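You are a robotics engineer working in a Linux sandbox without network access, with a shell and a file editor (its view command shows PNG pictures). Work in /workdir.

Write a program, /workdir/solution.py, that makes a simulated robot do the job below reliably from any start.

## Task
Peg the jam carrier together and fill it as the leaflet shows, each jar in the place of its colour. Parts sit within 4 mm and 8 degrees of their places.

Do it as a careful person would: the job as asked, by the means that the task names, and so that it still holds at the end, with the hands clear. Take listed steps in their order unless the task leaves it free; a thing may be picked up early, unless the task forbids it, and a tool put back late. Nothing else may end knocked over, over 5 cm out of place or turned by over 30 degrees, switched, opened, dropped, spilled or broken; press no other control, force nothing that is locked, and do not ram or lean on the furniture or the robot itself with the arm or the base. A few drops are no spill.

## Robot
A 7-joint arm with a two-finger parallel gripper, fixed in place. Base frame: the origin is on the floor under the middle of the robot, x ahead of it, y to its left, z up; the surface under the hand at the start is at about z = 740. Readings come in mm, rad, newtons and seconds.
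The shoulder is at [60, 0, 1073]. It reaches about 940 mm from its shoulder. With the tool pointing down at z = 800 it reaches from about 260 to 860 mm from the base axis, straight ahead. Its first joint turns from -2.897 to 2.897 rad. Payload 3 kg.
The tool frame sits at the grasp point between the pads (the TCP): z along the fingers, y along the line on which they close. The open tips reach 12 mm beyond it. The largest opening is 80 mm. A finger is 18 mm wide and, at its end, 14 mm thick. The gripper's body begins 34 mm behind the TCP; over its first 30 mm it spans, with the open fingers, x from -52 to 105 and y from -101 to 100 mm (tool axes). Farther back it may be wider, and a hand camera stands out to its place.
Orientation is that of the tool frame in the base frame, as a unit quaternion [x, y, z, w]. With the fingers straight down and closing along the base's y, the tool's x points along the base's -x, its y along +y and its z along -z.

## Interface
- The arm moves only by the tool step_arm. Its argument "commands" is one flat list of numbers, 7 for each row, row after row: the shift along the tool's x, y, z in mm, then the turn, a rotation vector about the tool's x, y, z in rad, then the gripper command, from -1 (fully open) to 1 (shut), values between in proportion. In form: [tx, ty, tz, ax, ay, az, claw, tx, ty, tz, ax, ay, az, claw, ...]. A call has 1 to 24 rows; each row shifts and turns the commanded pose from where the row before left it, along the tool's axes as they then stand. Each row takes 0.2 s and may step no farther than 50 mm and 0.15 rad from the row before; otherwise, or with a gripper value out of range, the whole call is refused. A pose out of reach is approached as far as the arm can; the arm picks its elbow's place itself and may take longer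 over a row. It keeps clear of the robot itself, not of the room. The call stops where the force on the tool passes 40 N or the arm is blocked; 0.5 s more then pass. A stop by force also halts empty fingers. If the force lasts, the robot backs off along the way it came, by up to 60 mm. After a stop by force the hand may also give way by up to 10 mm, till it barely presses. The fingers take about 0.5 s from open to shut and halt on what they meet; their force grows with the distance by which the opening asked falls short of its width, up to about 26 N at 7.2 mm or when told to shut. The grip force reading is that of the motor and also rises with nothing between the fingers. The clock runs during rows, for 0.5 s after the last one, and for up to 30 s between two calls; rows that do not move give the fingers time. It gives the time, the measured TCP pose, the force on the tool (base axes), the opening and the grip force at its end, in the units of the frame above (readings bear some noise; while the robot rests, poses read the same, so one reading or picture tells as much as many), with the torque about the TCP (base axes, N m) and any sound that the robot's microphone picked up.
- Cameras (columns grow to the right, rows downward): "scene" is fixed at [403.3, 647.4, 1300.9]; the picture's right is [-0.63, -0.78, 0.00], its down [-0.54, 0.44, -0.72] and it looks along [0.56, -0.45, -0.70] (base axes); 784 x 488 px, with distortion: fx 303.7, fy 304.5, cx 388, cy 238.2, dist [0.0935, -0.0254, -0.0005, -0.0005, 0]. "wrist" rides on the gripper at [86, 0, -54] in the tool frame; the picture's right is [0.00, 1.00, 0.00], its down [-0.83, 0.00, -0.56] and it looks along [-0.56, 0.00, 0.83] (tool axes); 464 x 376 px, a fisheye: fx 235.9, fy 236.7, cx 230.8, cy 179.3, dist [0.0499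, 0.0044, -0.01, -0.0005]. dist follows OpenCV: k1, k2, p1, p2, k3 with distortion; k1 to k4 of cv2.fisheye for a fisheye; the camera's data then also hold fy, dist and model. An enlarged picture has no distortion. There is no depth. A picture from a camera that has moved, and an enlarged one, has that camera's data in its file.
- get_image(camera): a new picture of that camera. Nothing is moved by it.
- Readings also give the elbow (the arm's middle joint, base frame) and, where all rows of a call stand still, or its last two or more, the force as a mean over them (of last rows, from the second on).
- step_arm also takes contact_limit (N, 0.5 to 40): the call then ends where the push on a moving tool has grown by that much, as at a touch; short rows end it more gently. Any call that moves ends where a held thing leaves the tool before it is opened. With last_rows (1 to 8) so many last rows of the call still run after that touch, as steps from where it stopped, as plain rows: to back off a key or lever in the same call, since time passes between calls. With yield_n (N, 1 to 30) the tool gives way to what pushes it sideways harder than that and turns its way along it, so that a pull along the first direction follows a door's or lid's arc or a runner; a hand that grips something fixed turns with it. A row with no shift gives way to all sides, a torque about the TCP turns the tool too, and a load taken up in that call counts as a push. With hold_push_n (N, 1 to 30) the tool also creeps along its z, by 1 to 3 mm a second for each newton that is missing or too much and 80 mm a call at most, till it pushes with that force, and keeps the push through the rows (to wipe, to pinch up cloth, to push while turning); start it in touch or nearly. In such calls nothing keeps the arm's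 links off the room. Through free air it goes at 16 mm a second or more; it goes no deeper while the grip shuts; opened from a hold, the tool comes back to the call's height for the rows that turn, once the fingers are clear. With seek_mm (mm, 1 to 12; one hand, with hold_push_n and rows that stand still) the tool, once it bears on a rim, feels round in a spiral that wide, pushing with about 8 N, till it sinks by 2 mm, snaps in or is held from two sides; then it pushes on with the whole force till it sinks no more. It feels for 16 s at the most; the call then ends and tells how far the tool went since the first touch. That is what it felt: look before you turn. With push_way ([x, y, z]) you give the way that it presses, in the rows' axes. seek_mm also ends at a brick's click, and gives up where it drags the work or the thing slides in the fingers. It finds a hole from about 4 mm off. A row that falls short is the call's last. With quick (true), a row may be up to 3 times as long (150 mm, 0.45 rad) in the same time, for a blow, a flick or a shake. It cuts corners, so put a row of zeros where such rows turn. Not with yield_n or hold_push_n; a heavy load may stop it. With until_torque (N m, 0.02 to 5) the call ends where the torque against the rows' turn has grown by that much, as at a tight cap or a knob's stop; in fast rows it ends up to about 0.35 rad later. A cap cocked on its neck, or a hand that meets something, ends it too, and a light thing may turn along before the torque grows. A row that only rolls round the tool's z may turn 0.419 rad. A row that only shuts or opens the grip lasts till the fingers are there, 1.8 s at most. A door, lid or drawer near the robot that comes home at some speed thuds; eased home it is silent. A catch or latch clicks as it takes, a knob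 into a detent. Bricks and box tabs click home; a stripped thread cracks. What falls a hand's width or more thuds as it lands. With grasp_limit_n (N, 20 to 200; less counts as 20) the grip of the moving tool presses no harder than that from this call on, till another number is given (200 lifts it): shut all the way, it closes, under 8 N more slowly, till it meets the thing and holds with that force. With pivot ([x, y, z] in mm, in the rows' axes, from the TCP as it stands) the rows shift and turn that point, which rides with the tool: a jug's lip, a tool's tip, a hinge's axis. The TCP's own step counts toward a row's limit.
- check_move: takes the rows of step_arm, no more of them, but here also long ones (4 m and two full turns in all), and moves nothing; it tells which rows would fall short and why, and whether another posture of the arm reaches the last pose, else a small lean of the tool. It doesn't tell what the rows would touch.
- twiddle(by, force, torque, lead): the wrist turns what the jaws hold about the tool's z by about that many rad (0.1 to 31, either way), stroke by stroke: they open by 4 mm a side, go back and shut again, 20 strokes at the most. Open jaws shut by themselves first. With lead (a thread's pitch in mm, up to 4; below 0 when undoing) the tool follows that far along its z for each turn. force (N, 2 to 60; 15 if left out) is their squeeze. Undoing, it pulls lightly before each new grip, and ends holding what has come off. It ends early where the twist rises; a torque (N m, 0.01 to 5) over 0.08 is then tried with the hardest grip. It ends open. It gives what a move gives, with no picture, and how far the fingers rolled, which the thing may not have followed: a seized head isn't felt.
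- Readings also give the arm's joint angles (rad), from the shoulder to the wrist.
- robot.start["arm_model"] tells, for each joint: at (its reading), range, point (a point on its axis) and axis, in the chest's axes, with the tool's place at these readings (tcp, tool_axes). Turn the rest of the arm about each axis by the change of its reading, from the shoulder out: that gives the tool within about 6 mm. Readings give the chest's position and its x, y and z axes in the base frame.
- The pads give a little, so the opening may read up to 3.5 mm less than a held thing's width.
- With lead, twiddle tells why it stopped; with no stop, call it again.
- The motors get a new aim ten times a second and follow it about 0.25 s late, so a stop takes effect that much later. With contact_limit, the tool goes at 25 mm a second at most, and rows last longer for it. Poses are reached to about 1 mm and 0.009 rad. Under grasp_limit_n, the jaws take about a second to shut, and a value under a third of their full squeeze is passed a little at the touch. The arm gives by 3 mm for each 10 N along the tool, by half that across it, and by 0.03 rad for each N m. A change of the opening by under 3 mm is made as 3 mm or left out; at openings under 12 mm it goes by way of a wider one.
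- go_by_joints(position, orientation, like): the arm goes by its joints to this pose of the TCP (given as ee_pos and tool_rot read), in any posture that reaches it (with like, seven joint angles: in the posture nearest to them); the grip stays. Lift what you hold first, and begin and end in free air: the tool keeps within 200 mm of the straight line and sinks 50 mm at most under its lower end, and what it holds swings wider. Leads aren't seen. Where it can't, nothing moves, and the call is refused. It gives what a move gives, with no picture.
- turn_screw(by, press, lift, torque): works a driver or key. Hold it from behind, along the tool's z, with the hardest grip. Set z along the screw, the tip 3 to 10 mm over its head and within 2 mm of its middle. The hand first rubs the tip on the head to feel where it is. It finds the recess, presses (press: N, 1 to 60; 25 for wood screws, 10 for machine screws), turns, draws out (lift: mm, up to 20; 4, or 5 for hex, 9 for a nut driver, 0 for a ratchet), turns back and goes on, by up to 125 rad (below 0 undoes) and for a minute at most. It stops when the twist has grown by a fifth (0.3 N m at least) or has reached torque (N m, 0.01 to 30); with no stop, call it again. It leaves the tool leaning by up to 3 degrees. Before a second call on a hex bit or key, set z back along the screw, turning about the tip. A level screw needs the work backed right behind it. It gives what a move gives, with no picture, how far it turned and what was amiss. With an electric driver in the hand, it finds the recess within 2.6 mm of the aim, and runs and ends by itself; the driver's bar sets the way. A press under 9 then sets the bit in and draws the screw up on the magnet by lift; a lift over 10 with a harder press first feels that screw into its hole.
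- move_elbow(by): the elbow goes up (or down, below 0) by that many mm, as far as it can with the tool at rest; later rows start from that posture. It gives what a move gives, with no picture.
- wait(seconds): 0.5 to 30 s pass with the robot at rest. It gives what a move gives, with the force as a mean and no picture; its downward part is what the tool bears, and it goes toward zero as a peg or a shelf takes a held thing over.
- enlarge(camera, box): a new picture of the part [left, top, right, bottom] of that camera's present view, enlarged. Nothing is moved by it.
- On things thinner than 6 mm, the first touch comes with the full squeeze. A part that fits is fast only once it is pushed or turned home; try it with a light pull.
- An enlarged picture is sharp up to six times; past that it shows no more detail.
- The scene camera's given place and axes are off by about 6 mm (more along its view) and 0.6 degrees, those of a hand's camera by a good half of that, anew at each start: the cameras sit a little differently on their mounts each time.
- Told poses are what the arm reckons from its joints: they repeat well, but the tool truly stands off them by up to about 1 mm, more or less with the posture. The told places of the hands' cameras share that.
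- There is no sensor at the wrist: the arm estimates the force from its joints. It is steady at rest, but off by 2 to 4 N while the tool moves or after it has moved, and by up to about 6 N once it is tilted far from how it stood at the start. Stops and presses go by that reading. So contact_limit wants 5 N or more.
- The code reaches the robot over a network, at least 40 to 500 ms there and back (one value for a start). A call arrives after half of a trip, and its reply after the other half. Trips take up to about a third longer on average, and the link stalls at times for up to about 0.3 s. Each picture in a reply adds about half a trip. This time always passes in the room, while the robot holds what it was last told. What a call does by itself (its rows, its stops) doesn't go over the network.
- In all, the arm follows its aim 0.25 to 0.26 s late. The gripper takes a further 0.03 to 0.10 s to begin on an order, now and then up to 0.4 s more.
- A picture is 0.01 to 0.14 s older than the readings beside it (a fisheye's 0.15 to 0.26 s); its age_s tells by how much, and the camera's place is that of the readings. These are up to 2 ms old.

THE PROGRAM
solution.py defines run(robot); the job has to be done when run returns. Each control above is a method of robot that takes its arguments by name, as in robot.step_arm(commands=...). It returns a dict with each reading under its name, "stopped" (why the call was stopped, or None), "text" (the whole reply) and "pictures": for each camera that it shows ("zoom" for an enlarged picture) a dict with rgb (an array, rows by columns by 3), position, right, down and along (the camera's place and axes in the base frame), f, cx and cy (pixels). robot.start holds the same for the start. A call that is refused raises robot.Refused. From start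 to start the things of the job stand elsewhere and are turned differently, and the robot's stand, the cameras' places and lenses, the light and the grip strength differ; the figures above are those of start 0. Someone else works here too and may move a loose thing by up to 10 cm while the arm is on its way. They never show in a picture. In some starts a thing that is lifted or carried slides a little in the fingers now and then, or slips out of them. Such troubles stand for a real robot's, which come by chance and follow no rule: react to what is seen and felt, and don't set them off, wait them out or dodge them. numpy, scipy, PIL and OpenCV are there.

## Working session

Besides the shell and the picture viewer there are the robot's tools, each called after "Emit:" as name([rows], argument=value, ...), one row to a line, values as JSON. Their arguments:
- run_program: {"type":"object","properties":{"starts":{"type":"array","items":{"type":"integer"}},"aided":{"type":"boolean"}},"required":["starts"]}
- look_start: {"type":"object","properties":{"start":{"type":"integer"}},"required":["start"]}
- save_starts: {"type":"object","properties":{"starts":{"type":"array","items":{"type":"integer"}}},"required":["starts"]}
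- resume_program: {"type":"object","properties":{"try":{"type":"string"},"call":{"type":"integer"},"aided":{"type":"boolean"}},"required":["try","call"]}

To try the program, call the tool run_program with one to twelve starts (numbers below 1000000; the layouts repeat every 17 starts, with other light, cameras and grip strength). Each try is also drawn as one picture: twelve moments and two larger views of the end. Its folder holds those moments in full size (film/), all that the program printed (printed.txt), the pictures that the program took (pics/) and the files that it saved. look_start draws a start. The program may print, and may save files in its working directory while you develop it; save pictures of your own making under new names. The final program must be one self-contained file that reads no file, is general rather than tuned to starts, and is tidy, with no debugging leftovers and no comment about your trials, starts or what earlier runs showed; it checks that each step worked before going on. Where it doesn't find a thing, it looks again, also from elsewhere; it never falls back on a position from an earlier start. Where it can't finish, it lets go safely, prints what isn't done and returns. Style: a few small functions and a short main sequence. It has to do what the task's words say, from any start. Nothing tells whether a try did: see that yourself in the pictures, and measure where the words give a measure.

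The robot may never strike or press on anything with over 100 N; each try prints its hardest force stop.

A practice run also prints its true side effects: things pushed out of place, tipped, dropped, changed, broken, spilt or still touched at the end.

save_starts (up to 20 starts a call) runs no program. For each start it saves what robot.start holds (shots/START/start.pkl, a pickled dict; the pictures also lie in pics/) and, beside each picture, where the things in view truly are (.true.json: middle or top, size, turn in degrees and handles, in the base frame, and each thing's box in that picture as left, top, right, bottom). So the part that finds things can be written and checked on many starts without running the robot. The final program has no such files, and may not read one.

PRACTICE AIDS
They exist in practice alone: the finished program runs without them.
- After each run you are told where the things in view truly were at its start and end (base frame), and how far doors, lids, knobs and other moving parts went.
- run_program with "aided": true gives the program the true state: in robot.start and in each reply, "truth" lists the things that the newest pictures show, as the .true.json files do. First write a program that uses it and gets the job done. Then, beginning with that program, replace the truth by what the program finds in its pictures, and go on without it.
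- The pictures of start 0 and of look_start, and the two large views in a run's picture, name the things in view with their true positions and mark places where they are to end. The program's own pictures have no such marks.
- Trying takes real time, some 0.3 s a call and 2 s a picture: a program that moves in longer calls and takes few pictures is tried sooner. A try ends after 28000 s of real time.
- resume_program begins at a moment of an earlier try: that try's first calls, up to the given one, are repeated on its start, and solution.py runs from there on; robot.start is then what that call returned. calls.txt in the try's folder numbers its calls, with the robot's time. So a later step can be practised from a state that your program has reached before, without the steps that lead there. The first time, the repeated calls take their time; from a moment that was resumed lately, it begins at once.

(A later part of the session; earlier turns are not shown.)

Emit:
run_program(starts=[17,18,19,21,22,23,24,25,26,28], aided=true)

```text
start 17: the program ran to its end; ended at 1347 s after 843 calls; force stops 0; side effects: none; picture: runs/028_start17/film.png
truly, at the start (base frame, mm): carrier trough middle [583.0, 99.0, 770.0], turned -91.0 degrees; end board middle [522.0, 512.0, 826.0], turned -93.0 degrees; short divider middle [517.0, 426.0, 763.0], turned -93.0 degrees; end board middle [519.0, 470.0, 826.0], turned -93.0 degrees; short divider middle [515.0, 386.0, 763.0], turned -93.0 degrees; long divider middle [512.0, 346.0, 763.0], turned -3.0 degrees; handle bar middle [468.0, -191.0, 746.0], turned -91.0 degrees; peg middle [455.0, 286.0, 766.0], turned 53.0 degrees; peg middle [567.0, 595.0, 766.0], turned 44.0 degrees; peg middle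 [516.0, 276.0, 766.0], turned -154.0 degrees; peg middle [814.0, 412.0, 766.0], turned 160.0 degrees; peg middle [673.0, 276.0, 766.0], turned 144.0 degrees; peg middle [707.0, 307.0, 766.0], turned 98.0 degrees; strawberry jam jar middle [413.0, 83.0, 773.0], turned -170.0 degrees; strawberry jam jar middle [737.0, -208.0, 773.0], turned -100.0 degrees; peach jam jar middle [574.0, -198.0, 773.0], turned -63.0 degrees
truly, at the end (base frame, mm): carrier trough middle [605.0, 98.0, 770.0], turned -73.0 degrees; end board middle [573.0, 202.0, 821.0], turned -73.0 degrees; short divider middle [615.0, 64.0, 782.0], turned 107.0 degrees; end board middle [637.0, -6.0, 821.0], turned 107.0 degrees; short divider middle [594.0, 131.0, 782.0], turned -73.0 degrees; long divider middle [605.0, 97.0, 782.0], turned -73.0 degrees; handle bar middle [604.0, 98.0, 877.0], turned -73.0 degrees; peg middle [525.0, 202.0, 769.0], turned 107.0 degrees; peg middle [568.0, 214.0, 889.0], turned -73.0 degrees; peg middle [599.0, -33.0, 769.0], turned 107.0 degrees; peg middle [641.0, -19.0, 889.0], turned -72.0 degrees; peg middle [611.0, 229.0, 769.0], turned -73.0 degrees; strawberry jam jar middle [617.0, 176.0, 797.0], turned 110.0 degrees; strawberry jam jar middle [551.0, 155.0, 797.0], turned -139.0 degrees; peach jam jar middle [638.0, 109.0, 797.0], turned -42.0 degrees; peach jam jar middle [571.0, 88.0, 797.0], turned -29.0 degrees
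7 the short divider has slid in the fingers; trying again
7 the short divider has slid in the fingers; trying again
18 The carrier is pegged together and filled.
18 END real 2059 calls 843

start 18: the program ran to its end; ended at 1491 s after 876 calls; force stops 0; side effects: none; picture: runs/028_start18/film.png
truly, at the start (base frame, mm): carrier trough middle [699.0, 295.0, 770.0], turned -39.0 degrees; end board middle [268.0, 467.0, 826.0], turned -41.0 degrees; short divider middle [333.0, 411.0, 763.0], turned -41.0 degrees; end board middle [300.0, 440.0, 826.0], turned -41.0 degrees; short divider middle [363.0, 385.0, 763.0], turned -41.0 degrees; long divider middle [393.0, 358.0, 763.0], turned 49.0 degrees; handle bar middle [548.0, 91.0, 746.0], turned -49.0 degrees; peg middle [511.0, 629.0, 766.0], turned -112.0 degrees; peg middle [550.0, 594.0, 766.0], turned -52.0 degrees; peg middle [480.0, 366.0, 766.0], turned -172.0 degrees; peg middle [248.0, 545.0, 766.0], turned 138.0 degrees; peg middle [596.0, 491.0, 766.0], turned 111.0 degrees; peg middle [523.0, 461.0, 766.0], turned -115.0 degrees; strawberry jam jar middle [929.0, -156.0, 773.0], turned -34.0 degrees; strawberry jam jar middle [807.0, -119.0, 773.0], turned -96.0 degrees; peach jam jar middle [665.0, 85.0, 773.0], turned -66.0 degrees
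truly, at the end (base frame, mm): carrier trough middle [619.0, 295.0, 770.0], turned -69.0 degrees; end board middle [579.0, 396.0, 821.0], turned -69.0 degrees; short divider middle [631.0, 262.0, 782.0], turned 111.0 degrees; end board middle [658.0, 193.0, 821.0], turned 111.0 degrees; short divider middle [606.0, 327.0, 782.0], turned -69.0 degrees; long divider middle [619.0, 294.0, 782.0], turned -69.0 degrees; handle bar middle [618.0, 294.0, 877.0], turned -69.0 degrees; peg middle [532.0, 394.0, 769.0], turned -69.0 degrees; peg middle [663.0, 180.0, 889.0], turned 111.0 degrees; peg middle [620.0, 164.0, 769.0], turned -69.0 degrees; peg middle [575.0, 409.0, 889.0], turned -69.0 degrees; peg middle [617.0, 426.0, 769.0], turned 111.0 degrees; strawberry jam jar middle [562.0, 349.0, 797.0], turned 47.0 degrees; strawberry jam jar middle [625.0, 373.0, 797.0], turned 24.0 degrees; peach jam jar middle [587.0, 282.0, 797.0], turned -57.0 degrees; peach jam jar middle [652.0, 307.0, 797.0], turned 147.0 degrees
7 the arm stopped: stopped in row 4: the held thing left the tool; the commanded pose is now the measured one; trying again
18 The carrier is pegged together and filled.
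18 END real 2241 calls 876

start 19: the program ran to its end; ended at 1488 s after 940 calls; force stops 0; side effects: none; picture: runs/028_start19/film.png
truly, at the start (base frame, mm): carrier trough middle [521.0, 442.0, 770.0], turned -143.0 degrees; end board middle [172.0, 635.0, 826.0], turned -43.0 degrees; short divider middle [234.0, 576.0, 763.0], turned -43.0 degrees; end board middle [202.0, 606.0, 826.0], turned -43.0 degrees; short divider middle [264.0, 549.0, 763.0], turned -43.0 degrees; long divider middle [293.0, 521.0, 763.0], turned 47.0 degrees; handle bar middle [440.0, 235.0, 746.0], turned -44.0 degrees; peg middle [528.0, 644.0, 766.0], turned 153.0 degrees; peg middle [329.0, 736.0, 747.0], turned -79.0 degrees; peg middle [283.0, 735.0, 766.0], turned 46.0 degrees; peg middle [94.0, 653.0, 766.0], turned -39.0 degrees; peg middle [233.0, 389.0, 766.0], turned -29.0 degrees; peg middle [367.0, 803.0, 766.0], turned -146.0 degrees; strawberry jam jar middle [833.0, 168.0, 773.0], turned 28.0 degrees; strawberry jam jar middle [619.0, 109.0, 773.0], turned 171.0 degrees; peach jam jar middle [839.0, 13.0, 773.0], turned 60.0 degrees
truly, at the end (base frame, mm): carrier trough middle [479.0, 386.0, 770.0], turned -48.0 degrees; end board middle [406.0, 467.0, 821.0], turned -48.0 degrees; short divider middle [502.0, 360.0, 782.0], turned 132.0 degrees; end board middle [551.0, 305.0, 821.0], turned 131.0 degrees; short divider middle [455.0, 412.0, 782.0], turned -48.0 degrees; long divider middle [479.0, 386.0, 782.0], turned 132.0 degrees; handle bar middle [479.0, 386.0, 877.0], turned -48.0 degrees; peg middle [594.0, 324.0, 769.0], turned 132.0 degrees; peg middle [397.0, 478.0, 889.0], turned 132.0 degrees; peg middle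 [430.0, 508.0, 769.0], turned -48.0 degrees; peg middle [363.0, 448.0, 769.0], turned -48.0 degrees; peg middle [527.0, 264.0, 769.0], turned -48.0 degrees; peg middle [560.0, 295.0, 889.0], turned -49.0 degrees; strawberry jam jar middle [404.0, 416.0, 797.0], turned 56.0 degrees; strawberry jam jar middle [457.0, 461.0, 797.0], turned 123.0 degrees; peach jam jar middle [452.0, 362.0, 797.0], turned 116.0 degrees
18 The carrier is pegged together and filled.
18 END real 2336 calls 940

start 21: the program ran to its end; ended at 1183 s after 805 calls; force stops 0; side effects: none; picture: runs/028_start21/film.png
truly, at the start (base frame, mm): carrier trough middle [535.0, 259.0, 770.0], turned -41.0 degrees; end board middle [200.0, 523.0, 826.0], turned -48.0 degrees; short divider middle [257.0, 459.0, 763.0], turned -48.0 degrees; end board middle [228.0, 492.0, 826.0], turned -48.0 degrees; short divider middle [284.0, 429.0, 763.0], turned -48.0 degrees; long divider middle [311.0, 400.0, 763.0], turned 42.0 degrees; handle bar middle [412.0, 204.0, 746.0], turned -44.0 degrees; peg middle [343.0, 346.0, 766.0], turned -80.0 degrees; peg middle [352.0, 631.0, 766.0], turned -138.0 degrees; peg middle [136.0, 560.0, 766.0], turned -44.0 degrees; peg middle [356.0, 724.0, 766.0], turned 125.0 degrees; peg middle [684.0, 293.0, 766.0], turned 7.0 degrees; peg middle [398.0, 374.0, 766.0], turned -12.0 degrees; strawberry jam jar middle [938.0, 115.0, 773.0], turned -51.0 degrees; strawberry jam jar middle [636.0, 54.0, 773.0], turned -43.0 degrees; peach jam jar middle [705.0, -104.0, 773.0], turned -129.0 degrees
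truly, at the end (base frame, mm): carrier trough middle [529.0, 324.0, 770.0], turned -70.0 degrees; end board middle [493.0, 426.0, 821.0], turned -70.0 degrees; short divider middle [540.0, 291.0, 782.0], turned -71.0 degrees; end board middle [566.0, 221.0, 821.0], turned 110.0 degrees; short divider middle [516.0, 357.0, 782.0], turned 110.0 degrees; long divider middle [529.0, 324.0, 782.0], turned 110.0 degrees; handle bar middle [530.0, 324.0, 877.0], turned -71.0 degrees; peg middle [530.0, 455.0, 769.0], turned 110.0 degrees; peg middle [445.0, 425.0, 769.0], turned 110.0 degrees; peg middle [489.0, 440.0, 889.0], turned -70.0 degrees; peg middle [570.0, 208.0, 889.0], turned 110.0 degrees; peg middle [528.0, 193.0, 769.0], turned -70.0 degrees; strawberry jam jar middle [473.0, 380.0, 797.0], turned -5.0 degrees; strawberry jam jar middle [538.0, 400.0, 797.0], turned -123.0 degrees; peach jam jar middle [494.0, 313.0, 797.0], turned 86.0 degrees; peach jam jar middle [562.0, 337.0, 797.0], turned -31.0 degrees
18 The carrier is pegged together and filled.
18 END real 1918 calls 805

start 22: the program ran to its end; ended at 1503 s after 934 calls; force stops 0; side effects: none; picture: runs/028_start22/film.png
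truly, at the start (base frame, mm): carrier trough middle [527.0, 265.0, 770.0], turned -49.0 degrees; end board middle [238.0, 496.0, 826.0], turned -50.0 degrees; short divider middle [293.0, 430.0, 763.0], turned -50.0 degrees; end board middle [265.0, 463.0, 826.0], turned -50.0 degrees; short divider middle [319.0, 399.0, 763.0], turned -50.0 degrees; long divider middle [344.0, 368.0, 763.0], turned 40.0 degrees; handle bar middle [438.0, 179.0, 746.0], turned -48.0 degrees; peg middle [543.0, 415.0, 766.0], turned -24.0 degrees; peg middle [580.0, 481.0, 766.0], turned -78.0 degrees; peg middle [608.0, 457.0, 766.0], turned 34.0 degrees; peg middle [421.0, 691.0, 766.0], turned 40.0 degrees; peg middle [269.0, 627.0, 766.0], turned -161.0 degrees; peg middle [644.0, 319.0, 766.0], turned 127.0 degrees; strawberry jam jar middle [600.0, 33.0, 773.0], turned 77.0 degrees; strawberry jam jar middle [838.0, 129.0, 773.0], turned -88.0 degrees; peach jam jar middle [822.0, -7.0, 773.0], turned -53.0 degrees
truly, at the end (base frame, mm): carrier trough middle [538.0, 259.0, 770.0], turned -48.0 degrees; end board middle [466.0, 342.0, 821.0], turned -48.0 degrees; short divider middle [457.0, 298.0, 791.0], turned 42.0 degrees; end board middle [611.0, 179.0, 821.0], turned 132.0 degrees; short divider middle [514.0, 285.0, 782.0], turned -48.0 degrees; long divider middle [345.0, 368.0, 763.0], turned 40.0 degrees; handle bar middle [758.0, -2.0, 746.0], turned -67.0 degrees; peg middle [490.0, 381.0, 769.0], turned 132.0 degrees; peg middle [328.0, 681.0, 766.0], turned -66.0 degrees; peg middle [653.0, 198.0, 769.0], turned -48.0 degrees; peg middle [421.0, 691.0, 766.0], turned 40.0 degrees; peg middle [423.0, 321.0, 769.0], turned 132.0 degrees; peg middle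 [587.0, 138.0, 769.0], turned -48.0 degrees; strawberry jam jar middle [127.0, 594.0, 773.0], turned 106.0 degrees; strawberry jam jar middle [838.0, 129.0, 773.0], turned -88.0 degrees; peach jam jar middle [822.0, -7.0, 773.0], turned -53.0 degrees
0 the arm stopped: stopped in row 3: the held thing left the tool; the commanded pose is now the measured one; trying again
8 the arm stopped: the held thing left the tool; the commanded pose is now the measured one; trying again
solution.py:437: RankWarning: Polyfit may be poorly conditioned
  old, near = np.float32(np.polyval(np.polyfit(old.ravel(), new.ravel(), 1), old)), np.ones((3, 3))
8 I cannot find the short divider; trying again
solution.py:437: RankWarning: Polyfit may be poorly conditioned
  old, near = np.float32(np.polyval(np.polyfit(old.ravel(), new.ravel(), 1), old)), np.ones((3, 3))
8 I cannot find the short divider; trying again
solution.py:437: RankWarning: Polyfit may be poorly conditioned
  old, near = np.float32(np.polyval(np.polyfit(old.ravel(), new.ravel(), 1), old)), np.ones((3, 3))
8 I cannot find the short divider; trying again
solution.py:437: RankWarning: Polyfit may be poorly conditioned
  old, near = np.float32(np.polyval(np.polyfit(old.ravel(), new.ravel(), 1), old)), np.ones((3, 3))
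8 I cannot find the short divider. Not done: short divider, long divider, red jar, red jar, purple jar, purple jar, orange jar, orange jar, handle, peg, peg.
8 END real 2170 calls 934

start 23: the program ran to its end; ended at 1456 s after 808 calls; force stops 0; side effects: none; picture: runs/028_start23/film.png
truly, at the start (base frame, mm): carrier trough middle [541.0, 354.0, 770.0], turned -43.0 degrees; end board middle [165.0, 613.0, 826.0], turned -44.0 degrees; short divider middle [226.0, 553.0, 763.0], turned -44.0 degrees; end board middle [195.0, 584.0, 826.0], turned -44.0 degrees; short divider middle [255.0, 525.0, 763.0], turned -44.0 degrees; long divider middle [283.0, 497.0, 763.0], turned 46.0 degrees; handle bar middle [465.0, 242.0, 746.0], turned -47.0 degrees; peg middle [398.0, 494.0, 766.0], turned 118.0 degrees; peg middle [288.0, 721.0, 766.0], turned 146.0 degrees; peg middle [405.0, 536.0, 766.0], turned -117.0 degrees; peg middle [142.0, 724.0, 766.0], turned 158.0 degrees; peg middle [480.0, 585.0, 766.0], turned 176.0 degrees; peg middle [464.0, 750.0, 766.0], turned -152.0 degrees; strawberry jam jar middle [691.0, 135.0, 773.0], turned -158.0 degrees; strawberry jam jar middle [857.0, 265.0, 773.0], turned -43.0 degrees; peach jam jar middle [601.0, 70.0, 773.0], turned -49.0 degrees
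truly, at the end (base frame, mm): carrier trough middle [540.0, 358.0, 770.0], turned -42.0 degrees; end board middle [461.0, 431.0, 821.0], turned -43.0 degrees; short divider middle [567.0, 334.0, 782.0], turned -42.0 degrees; end board middle [621.0, 284.0, 821.0], turned 138.0 degrees; short divider middle [514.0, 382.0, 782.0], turned 138.0 degrees; long divider middle [541.0, 359.0, 782.0], turned 138.0 degrees; handle bar middle [541.0, 358.0, 877.0], turned -43.0 degrees; peg middle [481.0, 474.0, 769.0], turned 138.0 degrees; peg middle [419.0, 408.0, 769.0], turned -42.0 degrees; peg middle [661.0, 308.0, 769.0], turned 138.0 degrees; peg middle [450.0, 441.0, 889.0], turned -43.0 degrees; peg middle [600.0, 241.0, 769.0], turned -42.0 degrees; peg middle [631.0, 275.0, 889.0], turned -42.0 degrees; strawberry jam jar middle [513.0, 431.0, 797.0], turned -23.0 degrees; strawberry jam jar middle [463.0, 381.0, 797.0], turned 12.0 degrees; peach jam jar middle [517.0, 332.0, 797.0], turned -179.0 degrees
4 the peg has slid in the fingers; trying again
18 The carrier is pegged together and filled.
18 END real 2283 calls 808

start 24: the program ran to its end; ended at 1347 s after 807 calls; force stops 0; side effects: none; picture: runs/028_start24/film.png
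truly, at the start (base frame, mm): carrier trough middle [443.0, 377.0, 770.0], turned -44.0 degrees; end board middle [130.0, 624.0, 826.0], turned -47.0 degrees; short divider middle [189.0, 561.0, 763.0], turned -47.0 degrees; end board middle [159.0, 593.0, 826.0], turned -47.0 degrees; short divider middle [216.0, 532.0, 763.0], turned -47.0 degrees; long divider middle [244.0, 503.0, 763.0], turned 43.0 degrees; handle bar middle [536.0, 449.0, 746.0], turned -45.0 degrees; peg middle [245.0, 751.0, 766.0], turned 25.0 degrees; peg middle [100.0, 681.0, 766.0], turned -112.0 degrees; peg middle [442.0, 607.0, 766.0], turned -65.0 degrees; peg middle [534.0, 573.0, 766.0], turned -88.0 degrees; peg middle [550.0, 499.0, 766.0], turned -148.0 degrees; peg middle [382.0, 830.0, 766.0], turned -145.0 degrees; strawberry jam jar middle [766.0, 326.0, 773.0], turned 169.0 degrees; strawberry jam jar middle [674.0, -43.0, 773.0], turned -119.0 degrees; peach jam jar middle [724.0, 101.0, 773.0], turned 56.0 degrees
truly, at the end (base frame, mm): carrier trough middle [443.0, 377.0, 770.0], turned -45.0 degrees; end board middle [365.0, 452.0, 821.0], turned -45.0 degrees; short divider middle [468.0, 352.0, 782.0], turned 136.0 degrees; end board middle [521.0, 300.0, 821.0], turned 136.0 degrees; short divider middle [418.0, 401.0, 782.0], turned -45.0 degrees; long divider middle [444.0, 376.0, 782.0], turned -44.0 degrees; handle bar middle [443.0, 376.0, 877.0], turned -44.0 degrees; peg middle [324.0, 431.0, 769.0], turned -45.0 degrees; peg middle [531.0, 291.0, 889.0], turned 136.0 degrees; peg middle [387.0, 495.0, 769.0], turned -45.0 degrees; peg middle [562.0, 322.0, 769.0], turned -45.0 degrees; peg middle [499.0, 258.0, 769.0], turned 136.0 degrees; peg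 middle [355.0, 461.0, 889.0], turned 135.0 degrees; strawberry jam jar middle [417.0, 452.0, 797.0], turned -80.0 degrees; strawberry jam jar middle [369.0, 401.0, 797.0], turned 175.0 degrees; peach jam jar middle [419.0, 352.0, 797.0], turned -57.0 degrees
18 The carrier is pegged together and filled.
18 END real 2105 calls 807

start 25: the program ran to its end; ended at 1774 s after 1036 calls; force stops 0; side effects: none; picture: runs/028_start25/film.png
truly, at the start (base frame, mm): carrier trough middle [574.0, 272.0, 770.0], turned -142.0 degrees; end board middle [170.0, 534.0, 826.0], turned -43.0 degrees; short divider middle [233.0, 475.0, 763.0], turned -43.0 degrees; end board middle [201.0, 505.0, 826.0], turned -43.0 degrees; short divider middle [262.0, 448.0, 763.0], turned -43.0 degrees; long divider middle [291.0, 421.0, 763.0], turned 47.0 degrees; handle bar middle [397.0, 167.0, 746.0], turned 128.0 degrees; peg middle [594.0, 469.0, 766.0], turned 133.0 degrees; peg middle [425.0, 361.0, 766.0], turned -117.0 degrees; peg middle [499.0, 471.0, 766.0], turned -6.0 degrees; peg middle [131.0, 678.0, 766.0], turned 83.0 degrees; peg middle [465.0, 505.0, 766.0], turned -133.0 degrees; peg middle [421.0, 462.0, 766.0], turned 92.0 degrees; strawberry jam jar middle [596.0, 73.0, 773.0], turned -50.0 degrees; strawberry jam jar middle [739.0, -84.0, 773.0], turned -7.0 degrees; peach jam jar middle [708.0, 23.0, 773.0], turned -116.0 degrees
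truly, at the end (base frame, mm): carrier trough middle [494.0, 269.0, 770.0], turned -49.0 degrees; end board middle [423.0, 351.0, 821.0], turned -49.0 degrees; short divider middle [517.0, 243.0, 782.0], turned 131.0 degrees; end board middle [566.0, 188.0, 821.0], turned 131.0 degrees; short divider middle [471.0, 296.0, 782.0], turned 131.0 degrees; long divider middle [494.0, 270.0, 782.0], turned -49.0 degrees; handle bar middle [494.0, 269.0, 877.0], turned -49.0 degrees; peg middle [542.0, 147.0, 769.0], turned 131.0 degrees; peg middle [575.0, 177.0, 889.0], turned -49.0 degrees; peg middle [609.0, 207.0, 769.0], turned -49.0 degrees; peg middle [413.0, 361.0, 889.0], turned 132.0 degrees; peg middle [447.0, 391.0, 769.0], turned -49.0 degrees; peg middle [379.0, 331.0, 769.0], turned 131.0 degrees; strawberry jam jar middle [473.0, 345.0, 797.0], turned 78.0 degrees; strawberry jam jar middle [421.0, 300.0, 797.0], turned -56.0 degrees; peach jam jar middle [467.0, 246.0, 797.0], turned 108.0 degrees
0 the fingers missed the trough; trying again
0 the fingers missed the trough; trying again
16 I find no way to take the handle; trying again
16 I find no way to take the handle; trying again
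18 The carrier is pegged together and filled.
18 END real 2701 calls 1036

start 26: the program ran to its end; ended at 1423 s after 894 calls; force stops 0; side effects: none; picture: runs/028_start26/film.png
truly, at the start (base frame, mm): carrier trough middle [449.0, 281.0, 770.0], turned -45.0 degrees; end board middle [122.0, 542.0, 826.0], turned -52.0 degrees; short divider middle [174.0, 474.0, 763.0], turned -52.0 degrees; end board middle [147.0, 509.0, 826.0], turned -52.0 degrees; short divider middle [199.0, 443.0, 763.0], turned -52.0 degrees; long divider middle [223.0, 411.0, 763.0], turned 38.0 degrees; handle bar middle [392.0, 114.0, 746.0], turned -46.0 degrees; peg middle [517.0, 684.0, 766.0], turned 140.0 degrees; peg middle [536.0, 507.0, 766.0], turned 12.0 degrees; peg middle [508.0, 377.0, 766.0], turned -31.0 degrees; peg middle [457.0, 712.0, 766.0], turned -69.0 degrees; peg middle [467.0, 666.0, 766.0], turned -17.0 degrees; peg middle [550.0, 403.0, 766.0], turned 64.0 degrees; strawberry jam jar middle [818.0, -91.0, 773.0], turned 107.0 degrees; strawberry jam jar middle [593.0, 86.0, 773.0], turned -173.0 degrees; peach jam jar middle [841.0, 16.0, 773.0], turned 81.0 degrees
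truly, at the end (base frame, mm): carrier trough middle [450.0, 282.0, 770.0], turned -44.0 degrees; end board middle [372.0, 358.0, 821.0], turned -44.0 degrees; short divider middle [476.0, 258.0, 782.0], turned -44.0 degrees; end board middle [528.0, 206.0, 821.0], turned 136.0 degrees; short divider middle [425.0, 306.0, 782.0], turned 136.0 degrees; long divider middle [450.0, 282.0, 782.0], turned 136.0 degrees; handle bar middle [451.0, 281.0, 877.0], turned -44.0 degrees; peg middle [538.0, 196.0, 889.0], turned -44.0 degrees; peg middle [392.0, 400.0, 769.0], turned 136.0 degrees; peg middle [362.0, 367.0, 889.0], turned -44.0 degrees; peg middle [330.0, 335.0, 769.0], turned -44.0 degrees; peg middle [507.0, 164.0, 769.0], turned -44.0 degrees; strawberry jam jar middle [376.0, 307.0, 797.0], turned -166.0 degrees; strawberry jam jar middle [424.0, 356.0, 797.0], turned 124.0 degrees; peach jam jar middle [425.0, 256.0, 797.0], turned -78.0 degrees; peach jam jar middle [474.0, 307.0, 797.0], turned -124.0 degrees
10 the arm stopped: stopped in row 4: the held thing left the tool; the commanded pose is now the measured one; trying again
17 the peg has slid in the fingers; trying again
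solution.py:437: RankWarning: Polyfit may be poorly conditioned
  old, near = np.float32(np.polyval(np.polyfit(old.ravel(), new.ravel(), 1), old)), np.ones((3, 3))
18 The carrier is pegged together and filled.
18 END real 2247 calls 894

start 28: the program ran to its end; ended at 1323 s after 675 calls; force stops 0; side effects: jc jar2 on the floor; picture: runs/028_start28/film.png
truly, at the start (base frame, mm): carrier trough middle [469.0, 347.0, 770.0], turned -35.0 degrees; end board middle [176.0, 580.0, 826.0], turned -45.0 degrees; short divider middle [237.0, 519.0, 763.0], turned -45.0 degrees; end board middle [206.0, 550.0, 826.0], turned -45.0 degrees; short divider middle [265.0, 490.0, 763.0], turned -45.0 degrees; long divider middle [293.0, 462.0, 763.0], turned 45.0 degrees; handle bar middle [381.0, 238.0, 746.0], turned -42.0 degrees; peg middle [417.0, 708.0, 766.0], turned 143.0 degrees; peg middle [541.0, 500.0, 766.0], turned -42.0 degrees; peg middle [515.0, 622.0, 766.0], turned -138.0 degrees; peg middle [464.0, 790.0, 766.0], turned 37.0 degrees; peg middle [144.0, 679.0, 766.0], turned -165.0 degrees; peg middle [545.0, 570.0, 766.0], turned 31.0 degrees; strawberry jam jar middle [694.0, 254.0, 773.0], turned -107.0 degrees; strawberry jam jar middle [789.0, 141.0, 773.0], turned -19.0 degrees; peach jam jar middle [536.0, 107.0, 773.0], turned 102.0 degrees
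truly, at the end (base frame, mm): carrier trough middle [420.0, 207.0, 770.0], turned -148.0 degrees; end board middle [513.0, 265.0, 821.0], turned -147.0 degrees; short divider middle [390.0, 189.0, 782.0], turned -148.0 degrees; end board middle [326.0, 150.0, 820.0], turned 32.0 degrees; short divider middle [449.0, 226.0, 782.0], turned 32.0 degrees; long divider middle [397.0, 167.0, 818.0], turned 60.0 degrees; handle bar middle [328.0, 360.0, 746.0], turned -108.0 degrees; peg middle [500.0, 311.0, 769.0], turned -148.0 degrees; peg middle [292.0, 180.0, 769.0], turned -148.0 degrees; peg middle [548.0, 234.0, 769.0], turned -147.0 degrees; peg middle [144.0, 679.0, 766.0], turned -165.0 degrees; peg middle [339.0, 104.0, 769.0], turned 32.0 degrees; strawberry jam jar middle [702.0, 257.0, 773.0], turned -103.0 degrees; strawberry jam jar middle [789.0, 141.0, 773.0], turned -19.0 degrees; peach jam jar middle [812.0, 292.0, 773.0], turned 142.0 degrees; grape jam jar middle [686.0, 53.0, 773.0], turned 32.0 degrees
9 the long divider has slid in the fingers; trying again
9 the long divider did not go in; trying again
9 there is no clear way; trying again
9 there is no clear way; trying again
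9 there is no clear way; trying again
9 there is no clear way. Not done: long divider, red jar, red jar, purple jar, purple jar, orange jar, orange jar, handle, peg, peg.
9 END real 2325 calls 675
```

```bash
cd /workdir/runs; awk '/== STEP 9/{p=1} p' 028_start28/log.txt | cut -c1-260 | head -90
```

```text
== STEP 9 long divider call 489 real 1435 clock 956
  look long divider  [0.9 1.6 0.0 0.0 -0.0 0.1] 0.97 #101
PICK long divider  grip 0 cost 2.0 at [293.9 462.1] call 493
  hover 1.00 [-0.0 1.9 -0.0] #102 
  width 5.9
   hand [0.0 0.3 -0.0 0.0 0.0 0.0] 0.87 car [-0.8 -1.1 0.1] 0.66 at [0.8 -0.7 150.3 -0.1 -0.1 28.4] F [1.0 -0.1 -0.5] #103
       TRUE car [0.2 -0.2 -0.4] t0 end[-108.2 -0.6 81.0] y0 t0 sho[35.5 0.6 42.0] y0 t0 end[109.6 1.0 81.0] y0 t0 sho[-34.7 -1.1 42.0] y0 t0 lon[2.4 2.0 192.0] y28 t0 peg[-123.2 -44.3 29.0] y0 t0 peg[123.6 -45.1 29.0] y0 t0 peg[-121.4 44.9 29.0] y0 t0 peg[123.
   hand [0.0 0.2 -0.0 0.0 0.0 -0.0] 1.00 car [-0.5 -0.1 0.0] 0.79 at [0.3 -0.4 40.2 0.0 0.1 23.3] F [0.7 -0.7 0.8] #104
       TRUE car [0.7 -0.1 -0.5] t0 end[-108.2 -0.6 81.0] y0 t0 sho[35.5 0.6 42.0] y0 t0 end[109.6 0.9 81.0] y0 t0 sho[-34.7 -1.1 42.0] y0 t0 lon[1.4 0.3 81.0] y23 t0 peg[-123.2 -44.2 29.0] y0 t0 peg[123.6 -45.1 29.0] y0 t0 peg[-121.4 44.9 29.0] y0 t0 peg[123.7
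   hand [0.0 0.1 -0.1 0.0 0.0 -0.1] 1.00 car [0.2 0.3 0.0] 0.79 at [-0.7 0.4 39.5 -0.3 -0.0 0.2] F [1.3 -0.7 0.1] #105
       TRUE car [0.5 -0.4 -0.5] t0 end[-108.2 -0.5 81.0] y0 t0 sho[35.5 0.5 42.0] y0 t0 end[109.6 0.9 81.0] y0 t0 sho[-34.7 -1.0 42.0] y0 t0 lon[0.9 -0.5 81.0] y0 t0 peg[-123.2 -44.1 29.0] y0 t0 peg[123.6 -45.2 29.0] y0 t0 peg[-121.3 45.0 29.0] y0 t0 peg[123.7
   hand [0.0 0.1 -0.1 0.0 0.0 -0.0] 1.00 car [-0.6 0.0 -0.0] 0.79 at [0.4 -0.6 19.0 0.5 -0.1 -0.3] F [0.8 1.3 1.7] #106
       TRUE car [1.1 -0.4 -0.5] t0 end[-108.2 -0.6 81.0] y0 t0 sho[35.0 -0.3 42.0] y0 t0 end[109.6 0.9 81.0] y0 t0 sho[-35.0 0.3 42.0] y0 t0 lon[1.4 0.3 60.0] y0 t1 peg[-123.2 -44.2 29.0] y0 t0 peg[123.6 -45.2 29.0] y0 t0 peg[-121.4 45.0 29.0] y0 t0 peg[123.7 
   hand [0.0 0.0 -0.1 0.0 0.0 -0.1] 1.00 car [-0.0 0.0 0.0] 0.75 at [-0.3 0.3 20.3 -0.2 0.0 -0.3] F [1.0 0.1 1.1] #107
       TRUE car [1.1 -0.4 -0.5] t0 end[-108.2 -0.5 81.0] y0 t0 sho[35.0 -0.3 42.0] y0 t0 end[109.6 0.9 81.0] y0 t0 sho[-35.0 0.3 42.0] y0 t0 lon[0.9 -0.5 62.0] y0 t0 peg[-123.2 -44.1 29.0] y0 t0 peg[123.6 -45.2 29.0] y0 t0 peg[-121.3 45.0 29.0] y0 t0 peg[123.7
  stop: stopped in row 3: the force on the tool changed by as much as was asked; the commanded pos [1.4 0.9 0.5] call 523
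   hand [0.0 -0.0 -0.2 -0.0 0.0 -0.1] 1.00 car [0.1 0.1 -0.0] 0.80 at [-0.3 0.1 19.8 0.0 -0.1 -0.2] F [1.1 0.9 0.6] #108
       TRUE car [1.0 -0.6 -0.5] t0 end[-108.2 -0.6 81.0] y0 t0 sho[35.0 -0.3 42.0] y0 t0 end[109.6 0.9 81.0] y0 t0 sho[-35.0 0.3 42.0] y0 t0 lon[0.9 -0.5 61.0] y0 t0 peg[-123.2 -44.2 29.0] y0 t0 peg[123.6 -45.2 29.0] y0 t0 peg[-121.4 45.0 29.0] y0 t0 peg[123.7
   hand [0.0 0.0 -0.2 0.0 0.0 -0.1] 0.99 car [-0.7 0.6 0.1] 0.83 at [0.8 -0.0 8.5 -0.1 0.4 -0.0] F [1.5 -1.2 0.5] #109
       TRUE car [1.6 -1.2 0.5] t0 end[-107.7 0.4 81.0] y0 t0 sho[34.7 1.0 42.0] y0 t0 end[109.6 0.8 81.0] y0 t0 sho[-35.3 1.7 42.0] y0 t1 lon[0.2 2.2 49.0] y0 t0 peg[-123.2 -44.0 29.0] y0 t0 peg[123.2 -44.0 29.0] y0 t0 peg[-122.2 45.7 29.0] y0 t0 peg[122.9 45.
  stop: stopped in row 2: the force on the tool changed by as much as was asked; the commanded pos [0.2 0.3 2.5] call 530
   hand [-27.4 0.4 -1.9 -0.0 1.1 -0.3] 1.00 car [0.1 0.3 0.1] 0.75 at [0.5 27.0 3.5 -0.9 -0.1 0.0] F [0.5 0.8 1.0] #110
       TRUE car [0.7 -1.0 0.3] t0 end[-106.9 0.2 81.0] y0 t0 sho[35.5 0.4 42.0] y0 t0 end[109.9 -0.9 81.0] y0 t0 sho[-35.0 0.4 42.0] y0 t0 lon[1.1 1.7 43.0] y0 t0 peg[-122.5 -44.2 29.0] y0 t0 peg[123.9 -44.8 29.0] y0 t0 peg[-121.2 45.5 29.0] y0 t0 peg[123.9 44
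  stop: stopped in row 2: the force on the tool changed by as much as was asked; the commanded pos [-0.5 0.1 0.3] call 534
   hand [-27.4 0.4 -1.9 -0.0 1.1 -0.2] 1.00 car [26.7 1.1 0.2] 0.74 at [0.4 26.8 4.0 -0.2 -0.0 -0.2] F [-0.2 0.0 -0.1] #111
       TRUE car [1.5 -1.4 0.1] t0 end[-109.6 -0.1 81.0] y0 t0 sho[34.7 0.8 42.0] y0 t0 end[108.5 -1.6 81.0] y0 t0 sho[-34.5 1.4 42.0] y0 t1 lon[1.1 1.7 43.0] y0 t0 peg[-123.5 -43.2 29.0] y0 t0 peg[122.4 -45.6 29.0] y0 t0 peg[-123.2 46.1 29.0] y0 t0 peg[123.2 4
   hand [-27.4 0.4 -1.9 -0.1 1.1 -0.2] 1.00 car [27.5 -0.1 0.0] 0.71 at [0.1 27.5 3.5 -0.2 -0.0 0.1] F [-0.1 -2.5 6.5] #112
       TRUE car [0.9 -1.5 0.0] t0 end[-109.6 0.0 81.0] y0 t0 sho[36.0 1.1 42.0] y0 t0 end[108.2 -0.3 81.0] y0 t0 sho[-35.0 0.6 42.0] y0 t0 lon[0.5 0.8 42.0] y0 t0 peg[-122.7 -43.7 29.0] y0 t0 peg[122.9 -44.8 29.0] y0 t0 peg[-122.4 45.7 29.0] y0 t0 peg[123.2 44
  stop: stopped in row 2: the force on the tool changed by as much as was asked; the commanded pos [-0.9 0.0 1.6] call 542
   hand [-27.4 0.5 -1.9 -0.0 1.1 -0.2] 1.00 car [26.9 -0.4 0.4] 0.75 at [0.8 27.5 3.6 -0.1 0.2 -0.7] F [-1.0 0.3 1.2] #113
       TRUE car [0.6 -0.1 -0.3] t0 end[-109.3 -0.6 81.0] y0 t0 sho[35.5 0.0 42.0] y0 t0 end[108.2 -1.1 81.0] y0 t0 sho[-35.0 0.8 42.0] y0 t0 lon[0.5 0.8 42.0] y0 t0 peg[-122.7 -44.2 29.0] y0 t0 peg[122.6 -45.7 29.0] y0 t0 peg[-123.1 44.8 29.0] y0 t0 peg[122.7 
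  stop: stopped in row 2: the force on the tool changed by as much as was asked; the commanded pos [-0.6 -0.6 1.8] call 546
   hand [-27.4 0.5 -1.9 -0.0 1.1 -0.2] 1.00 car [27.5 0.2 0.3] 0.69 at [0.3 26.2 3.4 0.1 -0.2 -0.4] F [0.2 -0.9 0.9] #114
       TRUE car [0.9 -1.3 -0.6] t0 end[-108.8 0.8 81.0] y0 t0 sho[36.0 0.7 42.0] y0 t0 end[109.6 -1.3 81.0] y0 t0 sho[-33.6 1.3 42.0] y0 t0 lon[1.9 1.1 42.0] y0 t0 peg[-122.9 -43.6 29.0] y0 t0 peg[122.9 -45.5 29.0] y0 t0 peg[-122.3 46.3 29.0] y0 t0 peg[123.5 4
  BACK 5
   hand [-27.4 0.3 -1.9 -0.1 1.1 -0.2] 1.00 car [25.9 -0.4 0.4] 0.60 at [0.1 26.6 7.7 0.0 0.2 -0.2] F [0.1 1.3 0.6] #115
       TRUE car [1.1 -1.0 -0.1] t0 end[-109.3 0.7 81.0] y0 t0 sho[35.2 0.9 42.0] y0 t0 end[108.7 -1.6 81.0] y0 t0 sho[-34.1 0.7 46.0] y0 t0 lon[0.5 0.8 47.0] y0 t0 peg[-122.9 -44.1 29.0] y0 t0 peg[123.1 -45.5 29.0] y0 t0 peg[-123.1 45.5 29.0] y0 t0 peg[122.9 4
   hand [-27.4 0.3 -2.0 -0.1 1.0 -0.2] 1.00 car [26.0 0.1 -0.3] 0.78 at [0.5 25.3 20.2 -0.0 0.1 0.3] F [0.5 -0.6 0.8] #116
       TRUE car [0.4 -0.8 0.2] t0 end[-109.8 -0.6 81.0] y0 t0 sho[35.2 1.1 42.0] y0 t0 end[111.5 -0.5 81.0] y0 t3 sho[-35.0 1.1 42.0] y0 t0 lon[3.3 1.4 59.0] y0 t0 peg[-123.6 -44.1 29.0] y0 t0 peg[123.3 -45.0 30.0] y0 t2 peg[-123.3 45.0 29.0] y0 t0 peg[123.3 4
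   hand [-27.4 0.3 -2.0 -0.1 1.0 -0.2] 1.00 car [22.5 -0.6 -0.0] 0.76 at [0.2 22.9 39.2 -0.0 0.1 0.2] F [-0.4 1.5 -0.1] #117
       TRUE car [0.3 -0.4 0.2] t0 end[-109.3 0.2 81.0] y0 t0 sho[36.1 0.6 42.0] y0 t0 end[113.7 -0.6 81.0] y0 t4 sho[-34.1 0.6 42.0] y0 t0 lon[5.0 0.4 78.0] y0 t1 peg[-122.7 -44.7 29.0] y0 t0 peg[123.3 -44.9 30.0] y0 t4 peg[-123.3 44.9 29.0] y0 t0 peg[124.1 45
   hand [-27.4 0.6 -2.0 -0.0 1.0 -0.1] 0.91 car [15.0 5.1 3.0] 0.76 at [-3.6 15.4 41.1 0.3 -0.1 19.8] F [0.9 0.1 0.0] #118
       TRUE car [0.7 0.0 0.3] t0 end[-110.2 -0.8 81.0] y0 t0 sho[35.0 0.7 42.0] y0 t0 end[114.0 -0.7 81.0] y0 t4 sho[-34.4 0.1 42.0] y0 t0 lon[10.5 6.0 80.0] y20 t1 peg[-123.1 -44.5 29.0] y0 t0 peg[123.5 -45.8 30.0] y0 t4 peg[-122.7 45.2 29.0] y0 t0 peg[123.7 
   hand [-27.4 0.7 -2.0 -0.0 1.0 -0.1] 0.84 car [1.2 0.2 -0.1] 0.72 at [-0.4 0.8 148.9 -0.1 -0.0 28.4] F [-1.1 -3.3 0.2] #119
       TRUE car [-0.5 -0.2 0.4] t0 end[-109.6 -0.2 81.0] y0 t0 sho[35.8 0.2 42.0] y0 t0 end[108.5 -1.4 81.0] y0 t0 sho[-34.4 0.0 42.0] y0 t0 lon[24.3 13.3 188.0] y28 t1 peg[-123.0 -44.8 29.0] y0 t0 peg[122.8 -44.9 29.0] y0 t0 peg[-122.8 44.9 29.0] y0 t0 peg[12
   hand [-27.4 0.5 -2.0 -0.0 1.0 -0.2] 0.82 car [-0.3 -0.3 0.0] 0.72 at [0.1 -0.4 149.8 -0.1 -0.0 28.9] F [-0.4 -1.7 0.4] #120
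       TRUE car [-0.3 0.1 0.4] t0 end[-109.6 -0.2 81.0] y0 t0 sho[35.8 0.2 42.0] y0 t0 end[108.5 -1.4 81.0] y0 t0 sho[-34.4 0.0 42.0] y0 t0 lon[24.9 14.2 188.0] y29 t1 peg[-123.0 -44.7 29.0] y0 t0 peg[122.8 -44.9 29.0] y0 t0 peg[-122.8 44.9 29.0] y0 t0 peg[123
  carrier 0.82 #121
!! the long divider has slid in the fingers; trying again
  BACK 0
 PUT at [632.5 -39.8]
   hand [0.0 -0.1 0.0 -0.0 -0.0 -0.0] 0.88 #122
  stop: stopped in row 3: the force on the tool changed by as much as was asked; the commanded pos [1.7 0.5 0.4] call 576
  look long divider  [1.0 6.4 0.0 0.0 0.0 0.0] 0.59 #123
PICK long divider  grip 0 cost 1.5 at [629.1 -34.4] call 582
  hover 0.83 [0.6 -7.9 -0.1] #124 
  width 5.9
   hand [0.0 -0.4 0.0 -0.0 -0.0 0.0] 0.79 car [2.3 0.2 -0.0] 0.68 at [0.7 -2.3 149.9 0.3 0.0 28.4] F [2.5 -0.4 0.4] #125
       TRUE car [-2.6 -0.2 0.4] t0 end[-109.6 -0.3 81.0] y0 t0 sho[35.8 0.2 42.0] y0 t0 end[108.5 -1.3 81.0] y0 t0 sho[-34.4 0.0 42.0] y0 t0 lon[38.1 20.7 192.0] y28 t0 peg[-123.0 -44.8 29.0] y0 t0 peg[122.9 -44.8 29.0] y0 t0 peg[-122.9 44.8 29.0] y0 t0 peg[12
   hand [0.0 -0.5 -0.0 -0.0 -0.0 -0.0] 0.87 car [0.2 0.1 -0.1] 0.72 at [-0.1 -0.7 42.3 -0.1 0.2 23.5] F [0.7 -0.1 0.8] #126
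       TRUE car [-2.8 -0.3 0.6] t0 end[-109.6 -0.6 81.0] y0 t0 sho[35.8 0.3 42.0] y0 t0 end[108.5 -1.1 81.0] y0 t0 sho[-34.4 -0.1 42.0] y0 t0 lon[42.2 17.9 84.0] y23 t0 peg[-122.9 -45.1 29.0] y0 t0 peg[123.0 -44.5 29.0] y0 t0 peg[-123.0 44.5 29.0] y0 t0 peg[12
   hand [0.0 -0.4 -0.0 -0.0 -0.0 -0.0] 0.80 car [0.1 0.1 0.0] 0.70 at [0.6 -0.6 40.7 -0.1 -0.3 23.0] F [2.0 -0.7 0.6] #127
       TRUE car [-2.9 -0.3 0.5] t0 end[-109.6 -0.5 81.0] y0 t0 sho[35.8 0.3 42.0] y0 t0 end[108.5 -1.2 81.0] y0 t0 sho[-34.4 -0.0 42.0] y0 t0 lon[42.4 16.4 82.0] y22 t0 peg[-122.9 -45.0 29.0] y0 t0 peg[122.9 -44.6 29.0] y0 t0 peg[-122.9 44.6 29.0] y0 t0 peg[12
   hand [0.0 -0.3 -0.1 -0.0 0.0 -0.0] 0.84 car [1.7 -20.9 -9.4] 0.69 at [-20.4 -4.4 40.1 0.2 0.4 9.7] F [2.2 1.4 1.4] #128
       TRUE car [-3.3 -0.5 -0.1] t0 end[-109.1 0.0 81.0] y0 t0 sho[34.9 0.7 42.0] y0 t0 end[111.4 0.0 81.0] y0 t2 sho[-34.4 0.2 42.0] y0 t0 lon[41.8 28.5 82.0] y9 t1 peg[-123.5 -45.3 29.0] y0 t0 peg[123.3 -43.7 30.0] y0 t2 peg[-123.8 45.1 29.0] y0 t0 peg[122.6
   hand [0.0 -0.3 -0.1 -0.0 0.0 -0.1] 0.80 car [1.1 -21.3 -9.8] 0.73 at [-19.4 -3.9 38.9 0.1 -0.1 10.2] F [1.2 0.1 1.2] #129
       TRUE car [-3.3 -0.3 -0.4] t0 end[-109.2 0.8 81.0] y0 t0 sho[35.4 0.0 42.0] y0 t0 end[111.4 -0.4 81.0] y0 t2 sho[-34.5 -0.3 42.0] y0 t0 lon[42.4 27.2 81.0] y10 t1 peg[-122.7 -45.3 29.0] y0 t0 peg[123.4 -44.6 30.0] y0 t2 peg[-123.4 44.6 29.0] y0 t0 peg[12
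   hand [0.0 -0.4 -0.1 -0.0 0.0 -0.1] 0.84 car [3.7 -18.7 -9.2] 0.79 at [-19.5 -6.1 39.9 0.3 0.3 9.6] F [2.5 0.8 2.3] #130
       TRUE car [-2.9 -0.0 -0.1] t0 end[-108.9 -0.5 81.0] y0 t0 sho[35.2 -0.4 42.0] y0 t0 end[109.8 -0.6 81.0] y0 t0 sho[-34.4 -0.7 42.0] y0 t0 lon[40.6 26.2 82.0] y9 t2 peg[-122.6 -45.1 29.0] y0 t0 peg[123.4 -44.7 30.0] y0 t0 peg[-123.4 44.7 29.0] y0 t0 peg[1
   hand [0.0 -0.3 -0.1 -0.0 0.0 -0.1] 0.88 car [4.7 -19.7 -9.6] 0.77 at [-19.6 -6.5 39.0 0.4 0.3 9.7] F [1.8 -0.1 0.3] #131
       TRUE car [-3.0 -0.5 0.5] t0 end[-109.1 0.2 81.0] y0 t0 sho[35.0 0.5 42.0] y0 t0 end[109.1 -0.2 81.0] y0 t0 sho[-35.0 -0.5 42.0] y0 t0 lon[39.9 26.8 82.0] y9 t3 peg[-123.1 -45.4 29.0] y0 t0 peg[123.1 -44.6 29.0] y0 t0 peg[-123.1 44.6 29.0] y0 t0 peg[123.
   hand [0.0 -0.2 -0.1 -0.0 0.0 -0.1] 0.81 car [2.7 -19.6 -9.0] 0.77 at [-19.7 -6.4 39.8 0.2 0.0 9.4] F [3.6 -2.1 0.5] #132
       TRUE car [-2.9 -0.3 0.5] t0 end[-109.2 0.1 81.0] y0 t0 sho[35.7 0.1 42.0] y0 t0 end[110.4 -0.9 81.0] y0 t0 sho[-34.5 -0.9 42.0] y0 t0 lon[40.5 26.6 82.0] y9 t3 peg[-122.4 -45.4 29.0] y0 t0 peg[123.3 -44.2 30.0] y0 t0 peg[-123.3 44.2 29.0] y0 t0 peg[123.
  BACK 2
   hand [0.0 -0.2 -0.1 -0.0 0.0 -0.1] 0.88 car [-0.1 0.1 0.0] 0.69 at [0.9 0.3 41.1 -0.3 -0.2 23.1] F [1.7 -0.7 1.6] #133
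       TRUE car [-2.7 -0.4 0.5] t0 end[-109.2 0.2 81.0] y0 t0 sho[35.7 0.1 42.0] y0 t0 end[110.4 -1.0 81.0] y0 t0 sho[-34.5 -0.9 42.0] y0 t0 lon[43.5 17.0 83.0] y23 t2 peg[-122.4 -45.3 29.0] y0 t0 peg[123.3 -44.3 29.0] y0 t0 peg[-123.3 44.3 29.0] y0 t0 peg[123
   hand [0.0 -0.3 -0.1 -0.0 0.0 -0.1] 0.84 car [-0.6 -0.1 0.1] 0.67 at [-0.9 0.4 150.6 0.3 0.2 28.1] F [-1.1 -0.7 0.4] #134
       TRUE car [-2.1 -0.4 0.4] t0 end[-109.2 0.3 81.0] y0 t0 sho[35.7 0.1 42.0] y0 t0 end[110.4 -1.1 81.0] y0 t0 sho[-34.5 -0.9 42.0] y0 t0 lon[41.5 21.7 193.0] y28 t3 peg[-122.5 -45.2 29.0] y0 t0 peg[123.3 -44.4 29.0] y0 t0 peg[-123.3 44.4 29.0] y0 t0 peg[12
   hand [0.0 -0.2 -0.1 -0.0 0.0 -0.1] 0.88 car [0.1 0.0 -0.0] 0.66 at [-0.5 -0.7 150.9 -0.2 0.2 28.8] F [0.3 -1.1 1.2] #135
       TRUE car [-2.2 -0.4 0.5] t0 end[-109.2 0.3 81.0] y0 t0 sho[35.7 0.1 42.0] y0 t0 end[110.4 -1.1 81.0] y0 t0 sho[-34.5 -0.9 42.0] y0 t0 lon[40.3 22.5 193.0] y28 t2 peg[-122.5 -45.2 29.0] y0 t0 peg[123.3 -44.4 29.0] y0 t0 peg[-123.3 44.4 29.0] y0 t0 peg[12
   hand [0.0 -0.2 -0.1 -0.0 0.0 -0.2] 0.87 car [0.1 -0.0 0.0] 0.66 at [-0.5 -0.7 150.8 -0.2 0.2 28.9] F [0.4 -1.1 1.2] #136
       TRUE car [-2.2 -0.4 0.4] t0 end[-109.2 0.3 81.0] y0 t0 sho[35.7 0.1 42.0] y0 t0 end[110.4 -1.1 81.0] y0 t0 sho[-34.5 -0.9 42.0] y0 t0 lon[40.4 22.4 193.0] y28 t2 peg[-122.5 -45.2 29.0] y0 t0 peg[123.3 -44.4 29.0] y0 t0 peg[-123.3 44.4 29.0] y0 t0 peg[12
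   hand [0.0 -0.2 -0.1 -0.0 0.0 -0.2] 0.88 car [0.6 0.1 -0.1] 0.70 at [-0.7 -1.3 39.6 0.0 -0.3 22.5] F [1.5 -1.5 3.0] #137
       TRUE car [-2.8 -0.5 0.5] t0 end[-109.2 0.2 81.0] y0 t0 sho[35.7 0.1 42.0] y0 t0 end[110.4 -1.0 81.0] y0 t0 sho[-34.5 -0.9 42.0] y0 t0 lon[42.3 17.8 82.0] y22 t2 peg[-122.4 -45.3 29.0] y0 t0 peg[123.3 -44.3 29.0] y0 t0 peg[-123.3 44.3 29.0] y0 t0 peg[123
   hand [0.0 -0.1 -0.1 -0.0 0.0 -0.1] 0.89 car [-0.0 -0.1 0.0] 0.68 at [0.0 0.1 40.9 0.1 0.2 23.1] F [0.5 -1.6 1.1] #138
       TRUE car [-2.7 -0.4 0.5] t0 end[-109.2 0.3 81.0] y0 t0 sho[35.7 0.1 42.0] y0 t0 end[110.4 -1.0 81.0] y0 t0 sho[-34.5 -0.9 42.0] y0 t0 lon[43.5 17.0 83.0] y23 t3 peg[-122.4 -45.3 29.0] y0 t0 peg[123.3 -44.4 29.0] y0 t0 peg[-123.3 44.4 29.0] y0 t0 peg[123
   hand [0.0 0.2 -0.1 0.0 0.0 -0.1] 0.79 car [2.9 -19.8 -9.6] 0.72 at [-19.0 -6.5 39.0 0.3 -0.1 9.8] F [1.1 -3.5 0.2] #139
       TRUE car [-2.5 -0.9 0.1] t0 end[-109.2 -0.4 81.0] y1 t0 sho[35.5 -0.2 42.0] y0 t0 end[109.6 -0.6 81.0] y0 t0 sho[-35.1 -0.7 42.0] y0 t0 lon[39.9 27.2 82.0] y10 t3 peg[-122.6 -46.3 29.0] y1 t0 peg[123.0 -43.6 30.0] y0 t0 peg[-123.0 43.6 29.0] y1 t0 peg[1
   hand [0.0 0.2 -0.2 0.0 0.0 -0.2] 0.84 car [4.2 -21.3 -9.5] 0.74 at [-19.0 -8.0 39.2 -0.0 -0.0 9.7] F [2.2 -2.8 -0.2] #140
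       TRUE car [-1.8 -0.6 0.6] t0 end[-108.9 -0.4 81.0] y0 t0 sho[35.0 -0.2 42.0] y0 t0 end[108.6 -0.9 81.0] y0 t0 sho[-34.5 -0.6 42.0] y0 t0 lon[37.6 26.8 82.0] y9 t2 peg[-122.8 -45.8 29.0] y0 t0 peg[122.8 -44.8 29.0] y0 t0 peg[-123.7 44.2 29.0] y0 t0 peg[12
```

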